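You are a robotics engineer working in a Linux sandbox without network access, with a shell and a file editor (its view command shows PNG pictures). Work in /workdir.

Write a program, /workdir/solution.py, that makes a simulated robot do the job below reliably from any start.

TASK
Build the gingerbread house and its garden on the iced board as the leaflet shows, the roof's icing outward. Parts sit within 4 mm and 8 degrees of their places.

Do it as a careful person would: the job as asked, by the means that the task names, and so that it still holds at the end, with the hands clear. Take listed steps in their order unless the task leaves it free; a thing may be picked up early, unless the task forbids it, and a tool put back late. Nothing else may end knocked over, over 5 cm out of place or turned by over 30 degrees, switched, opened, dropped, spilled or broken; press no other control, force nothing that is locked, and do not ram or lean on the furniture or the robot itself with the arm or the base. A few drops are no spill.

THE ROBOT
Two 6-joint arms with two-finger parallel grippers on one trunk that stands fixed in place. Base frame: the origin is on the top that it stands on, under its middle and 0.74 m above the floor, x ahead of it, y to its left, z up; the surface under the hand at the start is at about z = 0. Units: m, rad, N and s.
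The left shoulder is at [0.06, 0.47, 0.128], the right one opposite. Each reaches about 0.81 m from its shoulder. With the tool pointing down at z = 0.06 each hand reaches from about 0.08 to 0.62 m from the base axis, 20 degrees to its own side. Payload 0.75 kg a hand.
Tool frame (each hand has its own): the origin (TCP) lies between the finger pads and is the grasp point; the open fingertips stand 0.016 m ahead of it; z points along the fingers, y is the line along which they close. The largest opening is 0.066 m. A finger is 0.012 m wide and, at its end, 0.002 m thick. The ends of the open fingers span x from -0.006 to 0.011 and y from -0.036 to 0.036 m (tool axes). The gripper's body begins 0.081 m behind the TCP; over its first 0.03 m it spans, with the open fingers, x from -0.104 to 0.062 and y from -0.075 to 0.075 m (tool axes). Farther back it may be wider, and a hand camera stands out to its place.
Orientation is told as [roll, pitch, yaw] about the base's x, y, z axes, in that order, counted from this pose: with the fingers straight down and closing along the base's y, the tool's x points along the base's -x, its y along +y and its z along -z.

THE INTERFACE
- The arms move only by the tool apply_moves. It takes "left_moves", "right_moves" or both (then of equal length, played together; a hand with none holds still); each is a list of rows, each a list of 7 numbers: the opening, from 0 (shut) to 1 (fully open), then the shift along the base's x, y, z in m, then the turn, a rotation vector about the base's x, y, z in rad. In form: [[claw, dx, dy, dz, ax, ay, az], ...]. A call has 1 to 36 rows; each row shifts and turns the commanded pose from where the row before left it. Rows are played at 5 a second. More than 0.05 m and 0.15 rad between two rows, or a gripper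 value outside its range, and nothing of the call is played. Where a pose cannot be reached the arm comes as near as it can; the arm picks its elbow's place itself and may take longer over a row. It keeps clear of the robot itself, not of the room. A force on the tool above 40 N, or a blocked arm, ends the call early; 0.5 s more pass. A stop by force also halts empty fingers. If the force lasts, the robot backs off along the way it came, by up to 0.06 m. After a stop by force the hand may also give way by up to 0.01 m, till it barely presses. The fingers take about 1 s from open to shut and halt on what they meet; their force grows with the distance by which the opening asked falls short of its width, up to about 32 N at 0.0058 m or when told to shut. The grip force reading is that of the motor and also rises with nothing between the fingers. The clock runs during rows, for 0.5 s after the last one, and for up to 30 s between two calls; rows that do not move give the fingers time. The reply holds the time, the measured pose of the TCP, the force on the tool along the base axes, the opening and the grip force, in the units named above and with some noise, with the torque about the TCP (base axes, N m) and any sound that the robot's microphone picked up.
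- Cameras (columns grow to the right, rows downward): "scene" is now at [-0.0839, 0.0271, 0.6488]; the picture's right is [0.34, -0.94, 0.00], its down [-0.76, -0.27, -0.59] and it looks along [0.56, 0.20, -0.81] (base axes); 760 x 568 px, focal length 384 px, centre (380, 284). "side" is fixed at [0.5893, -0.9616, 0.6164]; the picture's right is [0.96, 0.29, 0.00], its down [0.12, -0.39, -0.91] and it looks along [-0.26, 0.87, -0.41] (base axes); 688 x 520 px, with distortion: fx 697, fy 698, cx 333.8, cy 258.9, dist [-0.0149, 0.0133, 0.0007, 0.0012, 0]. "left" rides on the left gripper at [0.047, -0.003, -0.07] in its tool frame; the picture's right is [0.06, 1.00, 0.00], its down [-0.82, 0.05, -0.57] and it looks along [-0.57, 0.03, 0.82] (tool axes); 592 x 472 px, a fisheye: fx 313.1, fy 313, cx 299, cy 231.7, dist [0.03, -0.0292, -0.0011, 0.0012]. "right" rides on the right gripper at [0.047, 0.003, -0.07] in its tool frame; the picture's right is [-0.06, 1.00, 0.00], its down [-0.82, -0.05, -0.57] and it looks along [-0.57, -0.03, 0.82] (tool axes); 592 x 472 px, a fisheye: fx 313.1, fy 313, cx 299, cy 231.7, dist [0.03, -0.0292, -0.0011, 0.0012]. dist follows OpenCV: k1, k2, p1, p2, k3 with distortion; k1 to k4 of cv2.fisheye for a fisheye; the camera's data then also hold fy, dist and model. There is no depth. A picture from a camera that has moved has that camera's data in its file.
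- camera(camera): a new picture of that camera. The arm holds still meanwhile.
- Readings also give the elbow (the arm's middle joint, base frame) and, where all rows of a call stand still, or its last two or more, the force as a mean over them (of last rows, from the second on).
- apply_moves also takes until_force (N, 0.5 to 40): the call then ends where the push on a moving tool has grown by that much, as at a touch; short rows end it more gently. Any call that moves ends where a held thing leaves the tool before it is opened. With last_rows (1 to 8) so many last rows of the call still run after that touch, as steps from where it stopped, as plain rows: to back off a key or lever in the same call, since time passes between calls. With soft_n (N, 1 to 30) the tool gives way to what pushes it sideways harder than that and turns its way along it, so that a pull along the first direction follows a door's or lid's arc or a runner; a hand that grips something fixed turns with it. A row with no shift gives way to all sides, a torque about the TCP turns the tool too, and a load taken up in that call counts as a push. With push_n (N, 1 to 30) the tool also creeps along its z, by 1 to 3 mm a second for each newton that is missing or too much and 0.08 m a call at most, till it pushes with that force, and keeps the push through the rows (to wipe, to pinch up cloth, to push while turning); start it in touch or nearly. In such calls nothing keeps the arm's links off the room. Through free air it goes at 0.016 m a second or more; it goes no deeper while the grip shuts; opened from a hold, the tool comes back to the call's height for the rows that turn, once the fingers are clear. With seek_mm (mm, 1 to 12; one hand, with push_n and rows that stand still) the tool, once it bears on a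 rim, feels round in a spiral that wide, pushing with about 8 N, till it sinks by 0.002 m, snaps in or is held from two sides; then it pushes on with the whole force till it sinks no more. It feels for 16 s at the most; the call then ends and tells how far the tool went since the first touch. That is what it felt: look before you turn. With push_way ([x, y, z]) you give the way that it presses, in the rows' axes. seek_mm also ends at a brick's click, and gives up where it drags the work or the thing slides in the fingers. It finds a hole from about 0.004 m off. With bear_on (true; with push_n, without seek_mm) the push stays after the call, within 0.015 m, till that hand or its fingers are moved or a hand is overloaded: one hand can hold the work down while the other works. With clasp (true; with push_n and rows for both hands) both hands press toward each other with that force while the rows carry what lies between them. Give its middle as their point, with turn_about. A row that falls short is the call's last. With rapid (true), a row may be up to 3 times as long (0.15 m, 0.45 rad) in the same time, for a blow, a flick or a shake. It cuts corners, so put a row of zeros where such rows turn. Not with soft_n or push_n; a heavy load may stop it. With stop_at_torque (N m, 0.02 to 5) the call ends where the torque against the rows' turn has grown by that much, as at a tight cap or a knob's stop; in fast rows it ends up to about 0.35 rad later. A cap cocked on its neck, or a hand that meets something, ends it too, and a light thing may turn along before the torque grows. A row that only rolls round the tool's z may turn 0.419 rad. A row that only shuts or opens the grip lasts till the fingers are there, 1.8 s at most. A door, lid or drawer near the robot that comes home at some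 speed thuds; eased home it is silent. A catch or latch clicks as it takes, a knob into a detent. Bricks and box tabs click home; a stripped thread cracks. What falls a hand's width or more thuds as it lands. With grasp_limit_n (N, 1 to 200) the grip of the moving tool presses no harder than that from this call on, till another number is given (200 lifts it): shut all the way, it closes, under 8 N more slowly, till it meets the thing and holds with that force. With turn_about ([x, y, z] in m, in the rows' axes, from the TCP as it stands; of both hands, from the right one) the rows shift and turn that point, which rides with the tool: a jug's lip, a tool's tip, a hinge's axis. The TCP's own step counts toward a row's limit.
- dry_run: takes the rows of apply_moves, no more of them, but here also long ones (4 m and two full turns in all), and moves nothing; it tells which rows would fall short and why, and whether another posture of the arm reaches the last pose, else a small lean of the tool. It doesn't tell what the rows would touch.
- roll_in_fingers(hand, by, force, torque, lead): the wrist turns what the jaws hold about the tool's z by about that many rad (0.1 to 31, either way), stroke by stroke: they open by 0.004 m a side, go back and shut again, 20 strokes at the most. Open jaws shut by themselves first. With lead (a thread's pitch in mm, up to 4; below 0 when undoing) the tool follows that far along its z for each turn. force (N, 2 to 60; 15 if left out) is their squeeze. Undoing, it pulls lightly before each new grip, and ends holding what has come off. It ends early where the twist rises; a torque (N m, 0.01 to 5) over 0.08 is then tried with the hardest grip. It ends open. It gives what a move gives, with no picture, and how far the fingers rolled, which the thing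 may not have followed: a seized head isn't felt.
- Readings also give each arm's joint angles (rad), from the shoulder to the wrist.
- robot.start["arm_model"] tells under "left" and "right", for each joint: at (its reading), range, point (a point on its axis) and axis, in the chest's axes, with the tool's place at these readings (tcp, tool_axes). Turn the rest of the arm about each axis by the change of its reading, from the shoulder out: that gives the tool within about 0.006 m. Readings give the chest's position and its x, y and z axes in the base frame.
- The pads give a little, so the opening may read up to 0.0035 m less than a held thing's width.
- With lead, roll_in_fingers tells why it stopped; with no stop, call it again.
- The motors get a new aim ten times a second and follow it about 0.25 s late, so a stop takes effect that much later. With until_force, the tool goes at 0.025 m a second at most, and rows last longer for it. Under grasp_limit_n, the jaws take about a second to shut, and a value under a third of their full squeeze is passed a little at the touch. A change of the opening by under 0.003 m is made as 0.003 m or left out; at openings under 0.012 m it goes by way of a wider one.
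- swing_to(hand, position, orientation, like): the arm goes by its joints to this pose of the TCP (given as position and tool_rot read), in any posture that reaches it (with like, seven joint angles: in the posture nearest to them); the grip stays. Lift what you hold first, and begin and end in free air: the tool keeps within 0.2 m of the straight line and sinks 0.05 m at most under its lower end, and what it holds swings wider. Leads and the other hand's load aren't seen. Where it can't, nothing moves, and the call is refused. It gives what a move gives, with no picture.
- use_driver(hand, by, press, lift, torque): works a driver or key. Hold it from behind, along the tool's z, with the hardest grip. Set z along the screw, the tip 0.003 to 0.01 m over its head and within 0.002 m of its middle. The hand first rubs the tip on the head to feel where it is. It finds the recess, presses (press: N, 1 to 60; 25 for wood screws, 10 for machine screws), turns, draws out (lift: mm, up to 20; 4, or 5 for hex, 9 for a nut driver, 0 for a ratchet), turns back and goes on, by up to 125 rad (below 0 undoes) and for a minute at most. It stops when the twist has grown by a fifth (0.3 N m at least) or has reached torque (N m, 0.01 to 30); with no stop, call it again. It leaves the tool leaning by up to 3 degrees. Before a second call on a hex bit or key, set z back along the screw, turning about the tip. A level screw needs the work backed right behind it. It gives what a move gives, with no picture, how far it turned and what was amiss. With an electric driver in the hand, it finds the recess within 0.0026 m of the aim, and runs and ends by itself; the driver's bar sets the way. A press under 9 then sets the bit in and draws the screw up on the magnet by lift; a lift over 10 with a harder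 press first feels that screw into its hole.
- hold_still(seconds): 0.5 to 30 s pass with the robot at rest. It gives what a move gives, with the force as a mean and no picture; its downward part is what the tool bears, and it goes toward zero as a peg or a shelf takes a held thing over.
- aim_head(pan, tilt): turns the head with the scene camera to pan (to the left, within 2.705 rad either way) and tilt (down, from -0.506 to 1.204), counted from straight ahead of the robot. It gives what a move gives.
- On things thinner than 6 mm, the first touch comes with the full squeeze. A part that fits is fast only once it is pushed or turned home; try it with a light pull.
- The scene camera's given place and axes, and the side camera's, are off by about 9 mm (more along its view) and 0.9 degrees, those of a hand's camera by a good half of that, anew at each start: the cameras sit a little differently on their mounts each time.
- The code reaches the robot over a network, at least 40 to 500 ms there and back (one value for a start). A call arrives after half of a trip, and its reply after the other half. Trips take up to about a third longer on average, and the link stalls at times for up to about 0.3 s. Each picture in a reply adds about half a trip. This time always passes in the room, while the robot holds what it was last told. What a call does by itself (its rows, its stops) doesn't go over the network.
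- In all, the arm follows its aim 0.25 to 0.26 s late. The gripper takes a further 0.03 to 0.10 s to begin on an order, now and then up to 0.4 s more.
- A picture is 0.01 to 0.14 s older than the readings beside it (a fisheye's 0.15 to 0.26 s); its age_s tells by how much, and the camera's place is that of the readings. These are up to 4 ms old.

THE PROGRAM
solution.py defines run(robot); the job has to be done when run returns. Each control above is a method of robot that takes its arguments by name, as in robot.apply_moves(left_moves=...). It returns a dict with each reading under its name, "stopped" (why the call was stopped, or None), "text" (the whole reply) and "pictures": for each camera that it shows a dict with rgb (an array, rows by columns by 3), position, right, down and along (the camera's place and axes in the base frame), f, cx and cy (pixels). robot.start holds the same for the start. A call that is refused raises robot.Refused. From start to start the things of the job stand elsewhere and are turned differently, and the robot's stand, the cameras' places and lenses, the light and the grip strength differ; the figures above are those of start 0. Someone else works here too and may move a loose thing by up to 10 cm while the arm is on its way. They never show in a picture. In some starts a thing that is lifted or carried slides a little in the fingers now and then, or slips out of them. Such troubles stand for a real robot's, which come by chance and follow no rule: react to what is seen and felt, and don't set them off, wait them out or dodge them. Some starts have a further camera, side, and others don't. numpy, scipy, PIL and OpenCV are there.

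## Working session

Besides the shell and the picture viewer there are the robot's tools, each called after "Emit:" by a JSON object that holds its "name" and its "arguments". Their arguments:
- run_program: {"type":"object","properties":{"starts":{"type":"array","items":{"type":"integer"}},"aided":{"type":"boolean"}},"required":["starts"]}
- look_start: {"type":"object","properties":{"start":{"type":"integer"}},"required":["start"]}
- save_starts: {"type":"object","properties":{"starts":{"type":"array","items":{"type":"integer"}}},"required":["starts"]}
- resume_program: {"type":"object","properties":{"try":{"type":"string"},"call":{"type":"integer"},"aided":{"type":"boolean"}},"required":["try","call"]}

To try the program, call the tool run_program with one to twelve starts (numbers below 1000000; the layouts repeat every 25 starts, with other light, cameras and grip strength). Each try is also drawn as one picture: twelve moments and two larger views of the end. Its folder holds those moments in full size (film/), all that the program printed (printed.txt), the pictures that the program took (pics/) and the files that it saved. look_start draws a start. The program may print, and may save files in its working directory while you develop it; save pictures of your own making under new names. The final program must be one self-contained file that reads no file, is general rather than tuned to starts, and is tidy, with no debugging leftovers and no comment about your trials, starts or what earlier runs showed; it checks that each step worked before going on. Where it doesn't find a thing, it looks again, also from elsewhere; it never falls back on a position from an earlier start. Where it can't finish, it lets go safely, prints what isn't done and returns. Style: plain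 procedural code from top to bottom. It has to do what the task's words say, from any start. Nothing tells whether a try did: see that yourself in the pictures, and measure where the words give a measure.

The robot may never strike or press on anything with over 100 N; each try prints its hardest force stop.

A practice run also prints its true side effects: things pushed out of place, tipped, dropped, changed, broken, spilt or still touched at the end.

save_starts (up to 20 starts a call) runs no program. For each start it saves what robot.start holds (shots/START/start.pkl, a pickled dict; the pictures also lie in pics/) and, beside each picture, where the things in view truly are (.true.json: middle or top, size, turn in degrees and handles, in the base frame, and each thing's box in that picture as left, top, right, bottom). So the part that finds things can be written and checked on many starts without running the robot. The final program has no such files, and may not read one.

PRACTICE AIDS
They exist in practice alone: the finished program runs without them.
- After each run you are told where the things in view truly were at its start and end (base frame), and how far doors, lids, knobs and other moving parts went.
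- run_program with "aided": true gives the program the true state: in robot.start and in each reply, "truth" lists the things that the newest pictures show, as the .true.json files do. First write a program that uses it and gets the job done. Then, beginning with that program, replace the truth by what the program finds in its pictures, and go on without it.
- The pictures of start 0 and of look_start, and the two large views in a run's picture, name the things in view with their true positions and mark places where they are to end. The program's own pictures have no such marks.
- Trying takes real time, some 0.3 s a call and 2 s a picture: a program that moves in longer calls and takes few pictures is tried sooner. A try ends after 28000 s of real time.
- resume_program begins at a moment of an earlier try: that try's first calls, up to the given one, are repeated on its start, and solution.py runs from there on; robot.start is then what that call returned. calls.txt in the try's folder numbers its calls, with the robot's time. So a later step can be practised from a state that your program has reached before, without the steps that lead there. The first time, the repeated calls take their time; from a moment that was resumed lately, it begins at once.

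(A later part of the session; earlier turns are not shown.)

View /workdir/v/a.png

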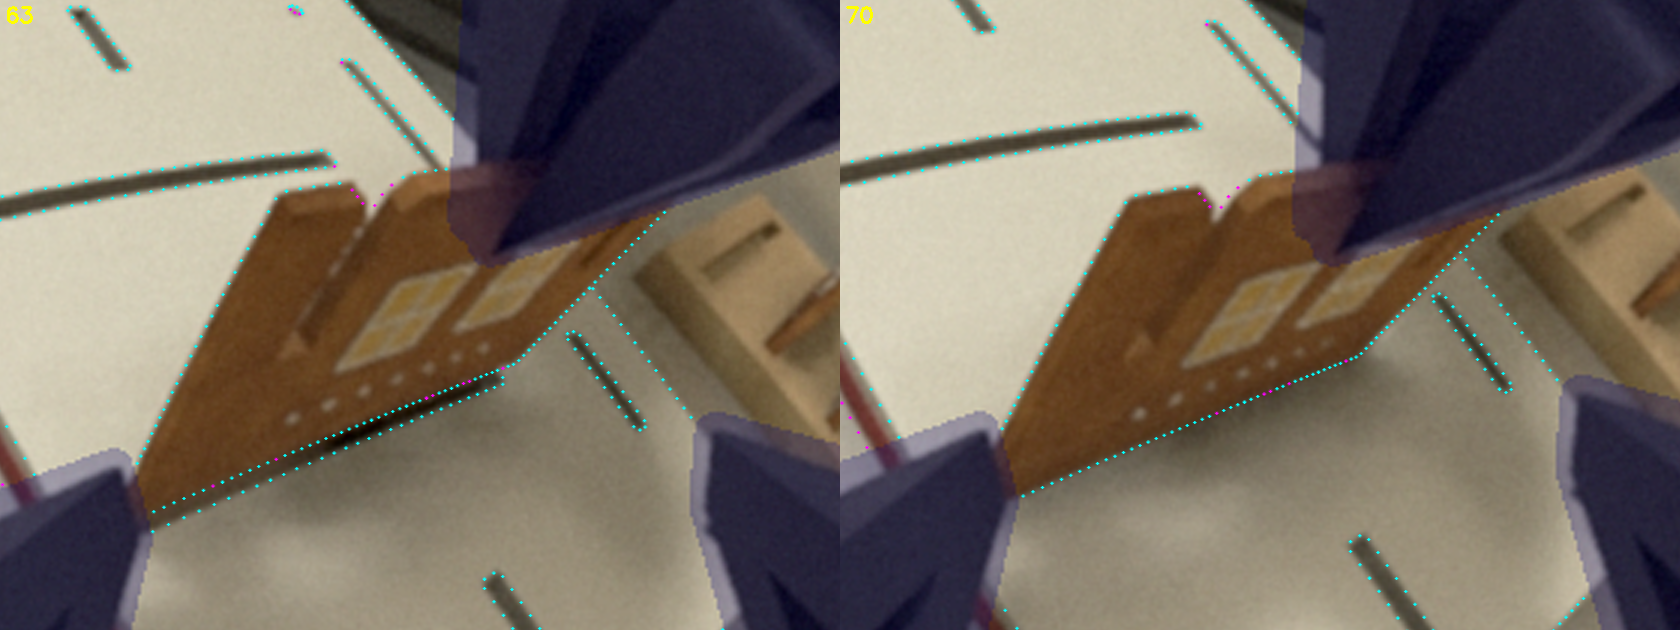

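```bash
cd /workdir && ls && wc -l src/*.py && cat src/a_base.py src/b_shapes.py
```

```text
ba.py
build.py
cl
dev.py
dv.py
ed.py
exp1.py
exp2.py
explib.py
fing.pkl
fing0.py
fing1.py
geo.py
kin0.py
kin1.pkl
kin1.py
kin2.pkl
kin2.py
lg
m.py
mont.py
pics
plotj.py
runs
shapeba.py
shots
solution.py
src
st.py
start0
sv.py
t1.py
t2.py
t3.py
t4.py
t5.py
t6.py
tail.py
tf.py
ti.py
tj.py
tp.py
truth.pkl
tt.py
v
  190 src/a_base.py
  211 src/b_shapes.py
  226 src/c_vision.py
  247 src/d_world.py
  229 src/e_motion.py
  159 src/f_look.py
  141 src/g_plan.py
  297 src/h_skills.py
  123 src/z_main.py
 1823 total
"""Build the gingerbread house and its garden on the iced board.

Every thing is known by its shape and is found by fitting that shape's edges to the pictures of the hand
cameras.  Lengths are in metres and angles in radians unless a name or a comment says otherwise; a pose
is a 4 x 4 matrix.
"""
from contextlib import suppress
from functools import cache
from itertools import product

import cv2
import numpy as np
from scipy.linalg import block_diag
from scipy.ndimage import gaussian_filter1d, map_coordinates
from scipy.spatial import cKDTree
from scipy.spatial.transform import Rotation

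MM = 0.001
DEG = np.pi / 180
HANDS = ("left", "right")
inv = np.linalg.inv
norm = np.linalg.norm


class Record:
    """A bundle of named values."""

    def __init__(self, **values):
        vars(self).update(values)


class Trouble(Exception):
    """A step could not be done."""


# ---------------------------------------------------------------- poses

def shift(x=0.0, y=0.0, z=0.0):
    pose = np.eye(4)
    pose[:3, 3] = x, y, z
    return pose


def turn(axis, angle):
    i, j = {"x": (1, 2), "y": (2, 0), "z": (0, 1)}[axis]
    pose = np.eye(4)
    pose[i, i] = pose[j, j] = np.cos(angle)
    pose[j, i] = np.sin(angle)
    pose[i, j] = -pose[j, i]
    return pose


def from_vector(vector):
    """The pose for a shift and a rotation vector."""
    pose = shift(*vector[:3])
    pose[:3, :3] = cv2.Rodrigues(np.array(vector[3:], float))[0]
    return pose


def to_vector(pose):
    return np.r_[pose[:3, 3], Rotation.from_matrix(pose[:3, :3]).as_rotvec()]


def from_axes(x, z, origin):
    """The pose with this z axis and with its x axis as near to x as can be."""
    z = unit(np.array(z, float))
    x = unit(np.array(x, float) - z * np.dot(x, z))
    pose = shift(*origin)
    pose[:3, :3] = np.c_[x, np.cross(z, x), z]
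    return pose


def apply(pose, points):
    return np.asarray(points) @ pose[:3, :3].T + pose[:3, 3]


def unit(vectors):
    return vectors / (norm(vectors, axis=-1, keepdims=True) + 1e-12)


def heading(pose):
    return np.arctan2(pose[1, 0], pose[0, 0])


def levelled(pose):
    """The same place and heading, standing flat on the table."""
    return shift(pose[0, 3], pose[1, 3]) @ turn("z", heading(pose))


def apart(a, b):
    """The distance and the angle between two poses."""
    difference = to_vector(inv(a) @ b)
    return norm(difference[:3]), norm(difference[3:])


# ---------------------------------------------------------------- arm kinematics

SHOULDER = {"left": np.array([0.06, 0.47, 0.128]), "right": np.array([0.06, -0.47, 0.128])}
JOINT_SIGN = {"left": np.array([-1, 1, 1, -1, 1, -1]), "right": np.ones(6)}
JOINT_LOW = np.array([-2.5, -1.75, 0.6, -2.0, 0.22, -2.97])      # short of a straight elbow or wrist
JOINT_HIGH = np.array([2.5, 1.17, 3.0, 2.0, 2.15, 2.97])
UPPER_ARM, UPPER_BEND, FOREARM, WRIST_TO_TCP = np.hypot(0.06, 0.3), np.arctan2(0.06, 0.3), 0.3, 0.2
DOWN = np.diag([-1.0, 1.0, -1.0, 1.0])


def links(hand, q):
    """The poses of the elbow, the wrist and the tool at the joint angles q."""
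    elbow = shift(*SHOULDER[hand]) @ turn("z", q[0]) @ turn("y", q[1]) @ shift(0.06, 0, 0.3) @ turn("y", q[2])
    wrist = elbow @ shift(z=FOREARM) @ turn("z", q[3]) @ turn("y", q[4])
    return elbow, wrist, wrist @ turn("z", q[5]) @ shift(z=WRIST_TO_TCP)


def forward(hand, q):
    return links(hand, q)[2]


def inverse(hand, tool, near=None):
    """The joint angles for a tool pose, elbow up, or None where the wrist is out of reach.

    With near, they are those of the same posture; otherwise the wrist bends downward."""
    wrist = tool[:3, 3] - WRIST_TO_TCP * tool[:3, 2] - SHOULDER[hand]
    reach = norm(wrist)
    bend = (reach ** 2 - UPPER_ARM ** 2 - FOREARM ** 2) / (2 * UPPER_ARM * FOREARM)
    if abs(bend) > 1:
        return None
    bend = np.arccos(bend)
    lead = np.arctan2(FOREARM * np.sin(bend), UPPER_ARM + FOREARM * np.cos(bend))
    q = np.zeros(6)
    q[:3] = np.arctan2(wrist[1], wrist[0]), np.arccos(wrist[2] / reach) - lead - UPPER_BEND, bend + UPPER_BEND
    rest = (turn("z", q[0]) @ turn("y", q[1] + q[2]))[:3, :3].T @ tool[:3, :3]
    options = []
    for s in (1, -1):
        q[3:] = (np.arctan2(s * rest[1, 2], s * rest[0, 2]), s * np.arccos(np.clip(rest[2, 2], -1, 1)),
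                 np.arctan2(s * rest[2, 1], -s * rest[2, 0]))
        options.append(q.copy() if near is None else near + (q - near + np.pi) % (2 * np.pi) - np.pi)
    return options[0] if near is None else min(options, key=lambda option: norm(option - near))


# ---------------------------------------------------------------- cameras

def fisheye_gain(k, angle):
    square = angle * angle
    return 1 + square * (k[0] + square * (k[1] + square * (k[2] + square * k[3])))


def project(view, points):
    """The pixels of points that are given in the camera's frame."""
    if view.fisheye:
        radius = np.hypot(points[..., 0], points[..., 1]) + 1e-12
        angle = np.minimum(np.arctan2(radius, points[..., 2]), 1.5)
        scale = angle * fisheye_gain(view.dist, angle) / radius
    else:
        scale = 1 / np.maximum(points[..., 2], 1e-3)
    return points[..., :2] * scale[..., None] * view.focal + view.centre


def pixels(view, points):
    """The pixels of points that are given in the base frame."""
    return project(view, apply(inv(view.pose), points))


def rays(view, spots):
    """Unit directions through pixels, in the base frame."""
    flat = (np.asarray(spots, float) - view.centre) / view.focal
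    radius = norm(flat, axis=-1, keepdims=True) + 1e-12
    angle = radius if view.fisheye else np.arctan(radius)
    for _ in range(8 if view.fisheye else 0):
        angle = np.minimum(radius / fisheye_gain(view.dist, angle), 1.5)
    return np.concatenate([flat / radius * np.sin(angle), np.cos(angle)], -1) @ view.pose[:3, :3].T


def in_frame(view, spots, border=4):
    height, width = view.rgb.shape[:2]
    inside = ((spots > border) & (spots < (width - 1 - border, height - 1 - border))).all(-1)
    return inside & (norm(spots - view.centre, axis=-1) < 318) if view.fisheye else inside


def sample(image, spots, order=1):
    if image.ndim == 3:
        return np.stack([sample(image[..., c], spots, order) for c in range(image.shape[2])], -1)
    return map_coordinates(image, [spots[..., 1], spots[..., 0]], order=order, mode="nearest")


def make_view(picture):
    rgb = np.asarray(picture["rgb"], np.float32)
    return Record(rgb=rgb, hidden=np.zeros(rgb.shape[:2], np.uint8),
                  pose=from_axes(picture["right"], picture["along"], picture["position"]),
                  fisheye=picture.get("model") == "fisheye", dist=picture.get("dist"),
                  focal=np.array([picture["f"], picture.get("fy", picture["f"])]),
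                  centre=np.array([picture["cx"], picture["cy"]]))


# ---------------------------------------------------------------- shapes
# A shape has a body (an outline in x and z, drawn out along y), points on its surface, and edges.
# Each row of edges holds a point, the normals of the two faces that meet there, and two colour cues, of which
# either may show.  A cue weighs the step in log red, green and blue from outside an edge to inside it.

CUES = {"brown": (2.8, 0, -2.8), "wood": (5.0, 0, -5.0), "green": (-3.3, 3.3, 0), "red": (2.5, -2.5, 0),
        "yellow": (0, 2.5, -2.5), "dark": (-1.1, -1.1, -1.1), "white": (0, 3.0, 3.0),
        "striped": (0, -1.5, 4.5, 2.5, -2.5, 0)}
UP = np.array([0.0, 0.0, 1.0])


def spaced(a, b, step):
    """Points at the middles of equal pieces of the line from a to b."""
    a, b = np.array(a, float), np.array(b, float)
    count = max(1, int(round(norm(b - a) / step)))
    return a + (np.arange(count)[:, None] + 0.5) / count * (b - a)


def edge_rows(points_mm, face_a, face_b, cue):
    cues = np.resize(CUES[cue], (2, 3))
    return np.hstack(np.broadcast_arrays(np.asarray(points_mm) * MM, face_a, face_b, *cues))


def mark_rows(points_mm, outward, cue, facing=UP):
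    """Edges of something flat that is drawn on a face."""
    return edge_rows(points_mm, facing + 0.001 * outward, 0.001 * outward - facing, cue)


def moved_edges(pose, edges):
    turned = edges[:, :9].reshape(-1, 3, 3) @ pose[:3, :3].T
    turned[:, 0] += pose[:3, 3]
    return np.c_[turned.reshape(-1, 9), edges[:, 9:]]


def oblong_mark(x, y, length, width, cue="dark", z=16):
    corners = np.array([(-length, -width), (length, -width), (length, width), (-length, width)]) / 2 + (x, y)
    rows = []
    for a, b in zip(corners, np.roll(corners, -1, 0)):
        outward = unit(np.array([b[1] - a[1], a[0] - b[0], 0]))
        rows.append(mark_rows(spaced((*a, z), (*b, z), 4), outward, cue))
    return np.vstack(rows)


def round_mark(x, y, radius, z=16):
    angles = np.arange(8) * np.pi / 4
    outward = np.c_[np.cos(angles), np.sin(angles), 0 * angles]
    return mark_rows(outward * radius + (x, y, z), outward, "dark")


def mirrored(half):
    return np.array(half + [(-x, z) for x, z in half[::-1] if x], float)


def arc(x, z, radius, first, last, count):
    angles = np.linspace(first, last, count) * DEG
    return list(zip(x + radius * np.cos(angles), z + radius * np.sin(angles)))


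def prism(half_outline, thickness, cue, step=2.5):
    """A plate from the right half of its outline, listed anticlockwise, in mm."""
    outline, y = mirrored(half_outline), thickness / 2
    corners = np.c_[outline[:, 0], 0 * outline[:, 0], outline[:, 1]]
    runs = unit(np.roll(corners, -1, 0) - corners)
    rims, across = np.cross(runs, (0, -1, 0)), np.array([0, 1.0, 0])
    edges, surface = [], []
    for k, (a, b) in enumerate(zip(corners, np.roll(corners, -1, 0))):
        for side in (across, -across):
            edges.append(edge_rows(spaced(a, b, step) + side * y, side, rims[k], cue))
        if runs[k] @ rims[k - 1] < 0:
            edges.append(edge_rows(spaced(a - across * (y - 1), a + across * (y - 1), step * 0.6),
                                   rims[k - 1], rims[k], cue))
        for depth in np.linspace(-y, y, 2 + int(thickness / step / 1.4)):
            surface.append(np.vstack([a, spaced(a, b, 1.4 * step)]) + across * depth)
    low, high = outline.min(0), outline.max(0)
    surface += [[(x, -y, z), (x, y, z)] for x in np.arange(low[0], high[0], 1.4 * step)
                for z in np.arange(low[1], high[1], 1.4 * step)
                if cv2.pointPolygonTest(np.float32(outline), (x, z), True) > 1]
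    return Record(outline=outline * MM, half=y * MM, cue=cue, round=False, height=high[1] * MM,
                  edges=np.vstack(edges), surface=np.vstack(surface) * MM)


def lathe(pieces):
    """A round thing about z from pieces, each a list of (radius, z) in mm with the cue of its outline, if any."""
    angles = np.arange(24) * np.pi / 12
    radial = np.c_[np.cos(angles), np.sin(angles), 0 * angles]
    between = unit(radial + np.roll(radial, 1, 0))
    edges, surface = [], []
    for profile, cue in pieces:
        profile = np.array(profile, float)
        runs = unit(np.diff(profile, axis=0))
        facets = [between * run[1] - UP * run[0] for run in runs]
        for k, facet in enumerate(facets):
            for radius, z in spaced(profile[k], profile[k + 1], 2.5):
                surface.append(radial[::3] * radius + UP * z)
                if cue:
                    edges.append(edge_rows(radial * radius + UP * z, facet, np.roll(facet, -1, 0), cue))
            if k and cue:
                edges.append(edge_rows(between * profile[k, 0] + UP * profile[k, 1], facets[k - 1], facet, cue))
    outline = mirrored([corner for profile, _ in pieces for corner in profile]) * MM
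    return Record(outline=outline, half=outline[:, 0].max(), cue=cue, round=True,
                  height=outline[:, 1].max(), edges=np.vstack(edges), surface=np.vstack(surface) * MM)


def slab(width, length, height, cue):
    return prism([(width / 2, 0), (width / 2, height)], length, cue, step=4)


HOLES = {"yellow": 122, "red": -115.4}


def board():
    """A red base under white icing, with the slots, the holes and the stones of the path."""
    shape = slab(280, 210, 16, "red")
    shape.edges = np.vstack([shape.edges[shape.edges[:, 2] == 0], oblong_mark(0, 0, 280, 210, "white")]
                            + [oblong_mark(x, 32, 7.4, 126.4) for x in (-43, 43)]
                            + [oblong_mark(x, 20, 34.4, 7.4) for x in (-107, 107)]
                            + [oblong_mark(-58, -75, 38.4, 7.4), oblong_mark(58, -75, 67.4, 7.4)]
                            + [round_mark(x, -72, 2.7) for x in HOLES.values()]
                            + [round_mark(4 * (-1) ** k, -28 - 16 * k, 6) for k in range(5)])
    return shape


def notch(x, mouth, root):
    """A slot for a crossing plate, met from the left at the bottom or from the right at the top."""
    s = np.sign(root - mouth)
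    side = [(-6.7, mouth), (-3.7, mouth + 3 * s), (-3.7, root)]
    return [(x + s * dx, z) for dx, z in side + [(-dx, z) for dx, z in side[::-1]]]


def gable(door):
    return prism(door + notch(43, 0, 37) + [(60, 0), (60, 50.5), (71, 66.6), (65.9, 71.7), (61, 66.8), (4.8, 123)], 6, "brown")


def lollipop(colour):
    collar = [(2, 8), (7.4, 8), (7.4, 11), (4, 14), (2, 14)]
    return lathe([([(0, 0), (2, 0), (2, 8)], None), (collar, colour), ([(2, 14), (2, 46)], None),
                  (arc(0, 57, 11, -80, 90, 13), colour)])


WALL = prism([(62, 0), (62, 80)] + notch(43, 80, 43), 6, "brown")
DOOR_GABLE = gable(arc(0, 36.5, 14.5, 75, 0, 6) + [(14.5, 0)])
WINDOW_GABLE = gable([])
ROOF = prism([(62, 0), (62, 84)], 6, "brown")
LOWER_TREE = prism([(16, 0), (16, 16), (28, 16), (16, 36), (22.5, 36), (11.5, 58)] + notch(0, 58, 32.5)[:3], 6, "green")
POINTED_TREE = prism(notch(0, 0, 27)[3:] + [(16, 0), (16, 8), (28, 8), (16, 28), (22.5, 28), (10.5, 50), (15.2, 50),
                                            (0, 76)], 6, "green")
MAN = prism([(18, 0), (18, 8.5), (9.8, 27.5), (9.8, 36)] + arc(19.5, 41.2, 5.1, -90, 90, 7) + [(6, 46.6), (6, 50.5)]
            + arc(0, 59, 10.4, -40, 70, 7) + [(0, 69.5)], 6, "brown")
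FENCE = prism([(32.5, 0), (32.5, 35), (26, 43), (19.5, 35), (13, 43), (6.5, 35), (0, 43)], 6, "brown")
STICK = lathe([([(0, 0), (6, 0), (6, 120), (0, 120)], "striped")])
LOLLIPOPS = {"yellow": lollipop("yellow"), "red": lollipop("red")}

BOARD = board()
RACK = slab(156, 240, 19.5, "wood")
TRAY = slab(165, 240, 20, "wood")


def leaflet():
    sheet, lean = prism([(210, 0), (210, 297)], 1, "white", step=6), turn("x", -30 * DEG)
    return Record(outline=None, cue="white", edges=moved_edges(lean, sheet.edges), surface=apply(lean, sheet.surface))


LEAFLET = leaflet()


def box(x, y, z):
    return np.array(list(product(x, y, z))) * MM


def box_surface(x, y, z, step):
    ticks = [np.linspace(low, high, 2 + int((high - low) / step)) for low, high in (x, y, z)]
    return np.array([p for p in product(*ticks) if p[0] in x or p[1] in y or p[2] in z]) * MM


def tube(a, b, radius):
    angles = np.arange(20) * np.pi / 10
    ring = apply(from_axes((0.3, 0.9, 0.1), np.subtract(b, a), (0, 0, 0)), np.c_[np.cos(angles), np.sin(angles), 0 * angles])
    return (spaced(a, b, 0.012)[:, None] + radius * ring).reshape(-1, 3)


# The hand in the tool's frame, in mm: a finger's corners, its sharp edges, its cross-sections (z, x from, x to,
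# y from, y to), and the boxes of the rail, the camera, the housing on the far side and the wrist.
FINGER = np.array([(-1.6, 0, 15.1), (9, 0, 15.1), (8.6, 2.4, 15), (-1.6, 2.4, 15), (-25, 6.5, -50), (-21, 26.5, -42),
                   (19.8, 26.5, -42), (21, 5.7, -42), (28, 7, -54), (28, 30, -54), (-25, 30, -54), (-25, 8, -68),
                   (20, 30, -68)]) * MM
FINGER_LINES = [((-2.3, 0.15, 12), (-24.3, 6.3, -48), (-1, 0, 0)), ((1, 0, 15.1), (7, 0, 15.1), (0, -0.5, 1)),
                ((9, 3.4, 11.8), (17.6, 21.7, -30.8), (1, 1, 0.3))]
FINGER_SECTIONS = np.array([(-70, -27, 28, 8, 30), (-55, -27, 28, 7, 30), (-42, -22, 20, 5.7, 26.5), (15.1, -1.6, 9, 0, 2.4)])
HAND_BOXES = [((-22, 22), (-75, 75), (-110, -81)), ((22, 62), (-13, 13), (-100, -68)),
              ((-104, -60), (-30, 30), (-135, -95)), ((-60, -28), (-15, 15), (-150, -115)),
              ((-28, 28), (-30, 30), (-165, -110))]
PINCH_X = 3.7 * MM


def finger(points, gap, side):
    """Points of a finger, moved to their places at this gap."""
    return (points + (0, gap / 2, 0)) * (1, side, 1)


@cache
def hand_surface(gap_mm):
    """Points on the hand, each with the room that it needs around it."""
    points = []
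    for z in (15.1, 12, 9, 5, 1, -4, -10, -16, -23, -32, -42, -55, -68):
        x0, x1, y0, y1 = (np.interp(z, FINGER_SECTIONS[:, 0], column) for column in FINGER_SECTIONS.T[1:])
        points.append(box(np.linspace(x0, x1, 3 + (z < 0)), np.linspace(y0, y1, 2 + (z < -20)), [z]))
    points = np.vstack([finger(np.vstack(points), gap_mm * MM, side) for side in (1, -1)]
                       + [box_surface(*sides, 16) for sides in HAND_BOXES])
    return points, np.interp(points[:, 2], (-0.08, -0.01), (0.007, 0))
```

```bash
cd /workdir && cat src/c_vision.py
```

```text
# ---------------------------------------------------------------- fitting shapes to pictures

RANDOM = np.random.default_rng(0)
CELL = 0.004


def spread(shift_mm, turn_deg, about=(0, 0, 0)):
    """The covariance of a pose that may be shifted, and turned about a point, by so much."""
    sizes = np.r_[np.broadcast_to(shift_mm, 3) * MM, np.broadcast_to(turn_deg, 3) * DEG]
    return carried(shift(*about), np.diag(sizes ** 2))


def adjoint(pose):
    rotation = pose[:3, :3]
    return np.block([[rotation, np.cross(pose[:3, 3], rotation.T).T], [np.zeros((3, 3)), rotation]])


def carried(pose, covariance):
    """A covariance, told in the frame in which its own frame has this pose."""
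    return adjoint(pose) @ covariance @ adjoint(pose).T


def cover(view, points, margin=4):
    """Mark what a convex body takes up in the picture as hidden."""
    points = np.vstack([(1 - t) * points[:, None] + t * points[None] for t in (0, 0.25, 0.5)]).reshape(-1, 3)
    points = apply(inv(view.pose), points)
    if (points[:, 2] > 0.005).any():
        hull = cv2.convexHull(np.int32(project(view, points[points[:, 2] > 0.005])))
        cv2.fillConvexPoly(view.hidden, hull, 1)
        cv2.polylines(view.hidden, [hull], True, 1, 2 * margin)


def hits(shape, pose, eye, points, beyond):
    """Which rays from the eye pass through the body before they reach their points, or at all if beyond."""
    eye, points = apply(inv(pose), eye), apply(inv(pose), points)
    ray = points - eye + 1e-12
    enter, leave = np.sort([(y - eye[1]) / ray[:, 1] for y in (-shape.half, shape.half)], 0)
    enter, leave = np.maximum(enter, 0), np.minimum(leave, np.inf if beyond else 1)
    corner, run = shape.outline - eye[::2], np.roll(shape.outline, -1, 0) - shape.outline
    area = np.outer(ray[:, 0], run[:, 1]) - np.outer(ray[:, 2], run[:, 0]) + 1e-18
    reach = (corner[:, 0] * run[:, 1] - corner[:, 1] * run[:, 0]) / area
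    part = (np.outer(ray[:, 2], corner[:, 0]) - np.outer(ray[:, 0], corner[:, 1])) / area
    crossing = (part >= 0) & (part < 1)
    before, within = (crossing & (reach < enter[:, None])).sum(1), (crossing & (reach < leave[:, None])).sum(1)
    return (enter < leave) & ((before % 2 == 1) | (within > before))


def contour(view, edges, pose, bodies):
    """The edges that show as outlines, with their pixels and with how these follow a small move of the pose.

    Each body that may hide them is (shape, pose, margin in pixels, whether it also blinds edges before it)."""
    eye = view.pose[:3, 3]
    to_eye = unit(apply(inv(pose), eye) - edges[:, :3])
    a, b = (edges[:, 3:6] * to_eye).sum(1), (edges[:, 6:9] * to_eye).sum(1)
    index = np.flatnonzero(a * b < 0)
    outward = unit(edges[index, 3:6] * abs(b[index, None]) + edges[index, 6:9] * abs(a[index, None]))
    points, step = apply(pose, edges[index, :3]), outward @ pose[:3, :3].T
    spots = pixels(view, points)
    way = (pixels(view, points + 1e-5 * step) - spots) / 1e-5
    gain = norm(way, axis=1, keepdims=True) + 1e-9
    shown = in_frame(view, spots) & ((points - eye) @ view.pose[:3, 2] > 0.02) & (sample(view.hidden, spots, 0) == 0)
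    for shape, place, margin, beyond in bodies:
        for offset in {0.3, margin, -margin} - {0}:
            probes = points + step / gain * offset
            shown[shown] = ~hits(shape, place, eye, probes[shown] + 0.004 * (eye - probes[shown]), beyond)
    slope = gain * np.c_[outward, np.cross(edges[index, :3], outward)]
    return Record(index=index[shown], spots=spots[shown], way=(way / gain)[shown], slope=slope[shown],
                  cues=edges[index[shown], 9:])


def responses(view, outline, reach):
    """Along each outline's normal, in half pixels: how well each place fits the cue, and its sharpness."""
    steps = np.arange(-2 * reach - 8, 2 * reach + 9) / 2
    colours = sample(view.rgb, outline.spots[:, None] + steps[:, None] * outline.way[:, None])
    level = np.log(gaussian_filter1d(colours, 1.2, axis=1) + 12) @ outline.cues.reshape(-1, 2, 3).transpose(0, 2, 1)
    fitting = np.clip(level[:, 4:-12] - level[:, 12:-4], 0, 1).max(2)
    sharpness = norm(gaussian_filter1d(colours, 1.5, axis=1, order=1), axis=2)
    left, middle, right = sharpness[:, 7:-9], sharpness[:, 8:-8], sharpness[:, 9:-7]
    peak = (middle > left) & (middle >= right)
    offsets = steps[8:-8] + 0.25 * (left - right) / np.minimum(left - 2 * middle + right, -1e-6)
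    return peak * fitting * np.clip(middle / 2.5, 0, 1), offsets


def doubts(slope, covariance):
    """By how many pixels each outline is uncertain."""
    return np.sqrt(((slope @ covariance) * slope).sum(1))


def best_guess(strength, slope, centre, covariance, reach):
    """The move that brings most outlines onto edges, found by drawing ever closer guesses.

    Outlines that alone tell about some direction count for more."""
    belief, best, scatter = inv(covariance), centre, covariance
    worth = doubts(slope, inv(belief + slope.T @ slope)) ** 2 + 3 / len(slope)
    blurs = np.array([1.6, 2.5, 4, 7, 12, 20])
    tables = np.stack([np.minimum(gaussian_filter1d(strength, blur, axis=1, mode="constant") * blur * 2.5, 1)
                       for blur in blurs])
    rows = np.arange(len(slope))
    for _ in range(7):
        table = tables[np.minimum(np.searchsorted(blurs, 0.7 * doubts(slope, scatter)), 5), rows]
        guesses = best + RANDOM.standard_normal((600, 6)) @ np.linalg.cholesky(scatter).T
        columns = np.clip(np.rint(2 * (guesses @ slope.T + reach)), 0, 4 * reach).astype(int)
        score = 8 * table[rows, columns] @ worth - 0.5 * doubts(guesses - centre, belief) ** 2
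        elite = guesses[np.argsort(-score)[:30]]
        best, scatter = elite[:8].mean(0), np.cov(elite.T) * 1.4 + 1e-6 * covariance
    return best


def fit(view, edges, prior, covariance, others=(), own=()):
    """Fit a pose to the picture, from a prior pose and its covariance.

    Gives the pose, the picture's information about it, how the picture pulls it from the prior, and the
    count and share of the outlines that were found."""
    pose, swell = prior, 0.0
    for stage, shrink in enumerate((1, 0.4, 0.15, 0, 0, 0)):
        bodies = list(others) + [(shape, pose @ place, margin, beyond) for shape, place, margin, beyond in own]
        outline = contour(view, edges, pose, bodies)
        if len(outline.spots) < 6:
            return Record(count=0, share=0.0)
        reach = int(np.clip(3 * shrink * doubts(outline.slope, covariance).max(), 3, 60))
        strength, offsets = responses(view, outline, reach)
        back = to_vector(inv(pose) @ prior)
        if shrink:
            some = slice(None, None, 1 + len(strength) // 200)
            pose = pose @ from_vector(best_guess(strength[some], outline.slope[some], back * (stage == 0),
                                                 covariance * shrink ** 2, reach))
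            continue
        rows, width = np.arange(len(strength)), 2.5 / (stage - 2)
        columns = np.argmax(strength * np.exp(-0.5 * (offsets / (width + 1)) ** 2), 1)
        strength, offsets = strength[rows, columns], offsets[rows, columns]
        strength *= strength > 0.3
        slope, move = np.c_[outline.slope, np.ones(len(rows))], np.r_[np.zeros(6), swell]
        belief = block_diag(inv(covariance), 1 / 0.25 ** 2)
        for _ in range(4):
            misfit = offsets - slope @ move
            weights = strength / (1 + (misfit / (0.45 * width)) ** 2) ** 2 / (0.3 ** 2 * (1 + len(rows) / 60))
            normal = slope.T * weights @ slope
            move = np.linalg.solve(normal + belief, slope.T * weights @ offsets + belief @ np.r_[back, 0])
        pose, swell = pose @ from_vector(move[:6]), move[6]
    found = (strength > 0) & (abs(misfit) < 0.8)
    information = normal[:6, :6] - np.outer(normal[6, :6], normal[6, :6]) / (normal[6, 6] + belief[6, 6])
    return Record(pose=pose, information=information, pull=inv(covariance) @ to_vector(inv(prior) @ pose),
                  count=found.sum(), share=found.mean(), outline=outline, misfit=misfit, found=found, swell=swell)


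def standing_scores(view, edges, around, span, headings):
    """How well a picture shows a thing that stands flat, for each heading and each cell within a span of a point."""
    inner, border = int(span / CELL), int(abs(edges[:, :2]).max() * 1.42 / CELL) + 2
    ticks = np.arange(-inner - border, inner + border + 1) * CELL
    grid = np.stack(np.meshgrid(around[0] + ticks, around[1] + ticks, [0.0], indexing="ij"), -1)[:, :, 0]
    logs = np.log(cv2.GaussianBlur(view.rgb, (0, 0), 1.2) + 12)

    @cache
    def from_above(level):
        spots = np.float32(pixels(view, grid + UP * level * 0.005))
        shown = np.uint8(in_frame(view, spots) & (sample(view.hidden, spots, 0) == 0))
        return cv2.remap(logs, spots[..., 0], spots[..., 1], cv2.INTER_LINEAR), cv2.erode(shown, np.ones((3, 3)))

    @cache
    def evidence(level, cue, twelfth):
        picture, shown = from_above(level)
        along_x, along_y = np.gradient(picture @ np.float32(cue))
        fall = -2.5 * (along_x * np.cos(twelfth * np.pi / 6) + along_y * np.sin(twelfth * np.pi / 6))
        across = 2.5 * np.hypot(along_x, along_y)
        near = cv2.dilate(np.float32(np.clip(fall, 0, 1) * (fall > 0.85 * across) * shown), np.ones((3, 3)))
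        return cv2.GaussianBlur(near, (0, 0), 0.8) - np.float32(0.25) * shown

    size = 2 * inner + 1
    scores = np.zeros((len(headings), size, size), np.float32)
    for score, angle in zip(scores, headings):
        turned = moved_edges(turn("z", angle), edges)
        to_eye = unit(view.pose[:3, 3] - turned[:, :3] - (*around[:2], 0))
        a, b = (turned[:, 3:6] * to_eye).sum(1), (turned[:, 6:9] * to_eye).sum(1)
        outward = turned[:, 3:6] * abs(b[:, None]) + turned[:, 6:9] * abs(a[:, None])
        keys = np.rint(np.c_[turned[:, :2] / CELL + border, turned[:, 2] / 0.005,
                             np.arctan2(outward[:, 1], outward[:, 0]) * 6 / np.pi]).astype(int)
        index = np.flatnonzero(a * b < 0)
        for k in index[np.linspace(0, len(index) - 1, 220).astype(int)]:
            i, j, level, twelfth = keys[k]
            score += evidence(level, tuple(edges[k, 9:12]), twelfth % 12)[i:i + size, j:j + size]
    return scores


def search(views, edges, around, span, headings):
    """The likeliest places for a thing that stands flat within a span of a point, best first."""
    scores, best = sum(standing_scores(view, edges, around, span, headings) for view in views), []
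    for k in np.argsort(-scores.max((1, 2))):
        cell = np.subtract(np.unravel_index(scores[k].argmax(), scores[k].shape), int(span / CELL))
        pose = shift(*(around[:2] + cell * CELL)) @ turn("z", headings[k])
        if all(max(np.divide(apart(pose, other), (0.015, 8 * DEG))) > 1 for other in best):
            best.append(pose)
    return best[:4]


def coloured(view, colour):
    """Where a picture shows a lollipop's colour."""
    red, green, blue = np.log(cv2.GaussianBlur(view.rgb, (0, 0), 0.8) + 12).transpose(2, 0, 1)
    if colour == "red":
        return (red - green > 0.55) & (green - blue < 0.45 * (red - green) - 0.05) & (view.hidden == 0)
    return (green - blue > 0.7) & (red - green < 0.4 * (green - blue)) & (red > green - 0.05) & (view.hidden == 0)


def lying_lollipops(view, colour):
    """Poses of lollipops that would explain round spots of their colour."""
    mask = coloured(view, colour)
    count, labels, stats, centres = cv2.connectedComponentsWithStats(np.uint8(mask))
    poses = []
    for k in range(1, count):
        ray, (_, _, width, height, area) = rays(view, centres[k]), stats[k]
        if area < 25 or ray[2] > -0.3 or not 0.65 < width / height < 1.55 or area < 0.55 * width * height:
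            continue
        distances = (np.array([0.011, 0.03]) - view.pose[2, 3]) / ray[2]
        wrong = abs(np.log(np.sqrt(area / np.pi) * distances / view.focal[0] / 0.011))
        if wrong.min() > 0.22:
            continue
        ball = view.pose[:3, 3] + ray * distances[np.argmin(wrong)]
        angles = np.arange(90) * 4 * DEG
        ways = np.c_[np.cos(angles), np.sin(angles), 0.09 + 0 * angles]
        collars = sample(cv2.GaussianBlur(np.float32(mask & (labels != k)), (0, 0), width / 6),
                         pixels(view, ball - 0.0455 * ways))
        if collars.max() > 0.15:
            way = unit(ways[np.argmax(collars)])
            poses.append(from_axes(UP, way, ball - 0.057 * way))
    return poses
```

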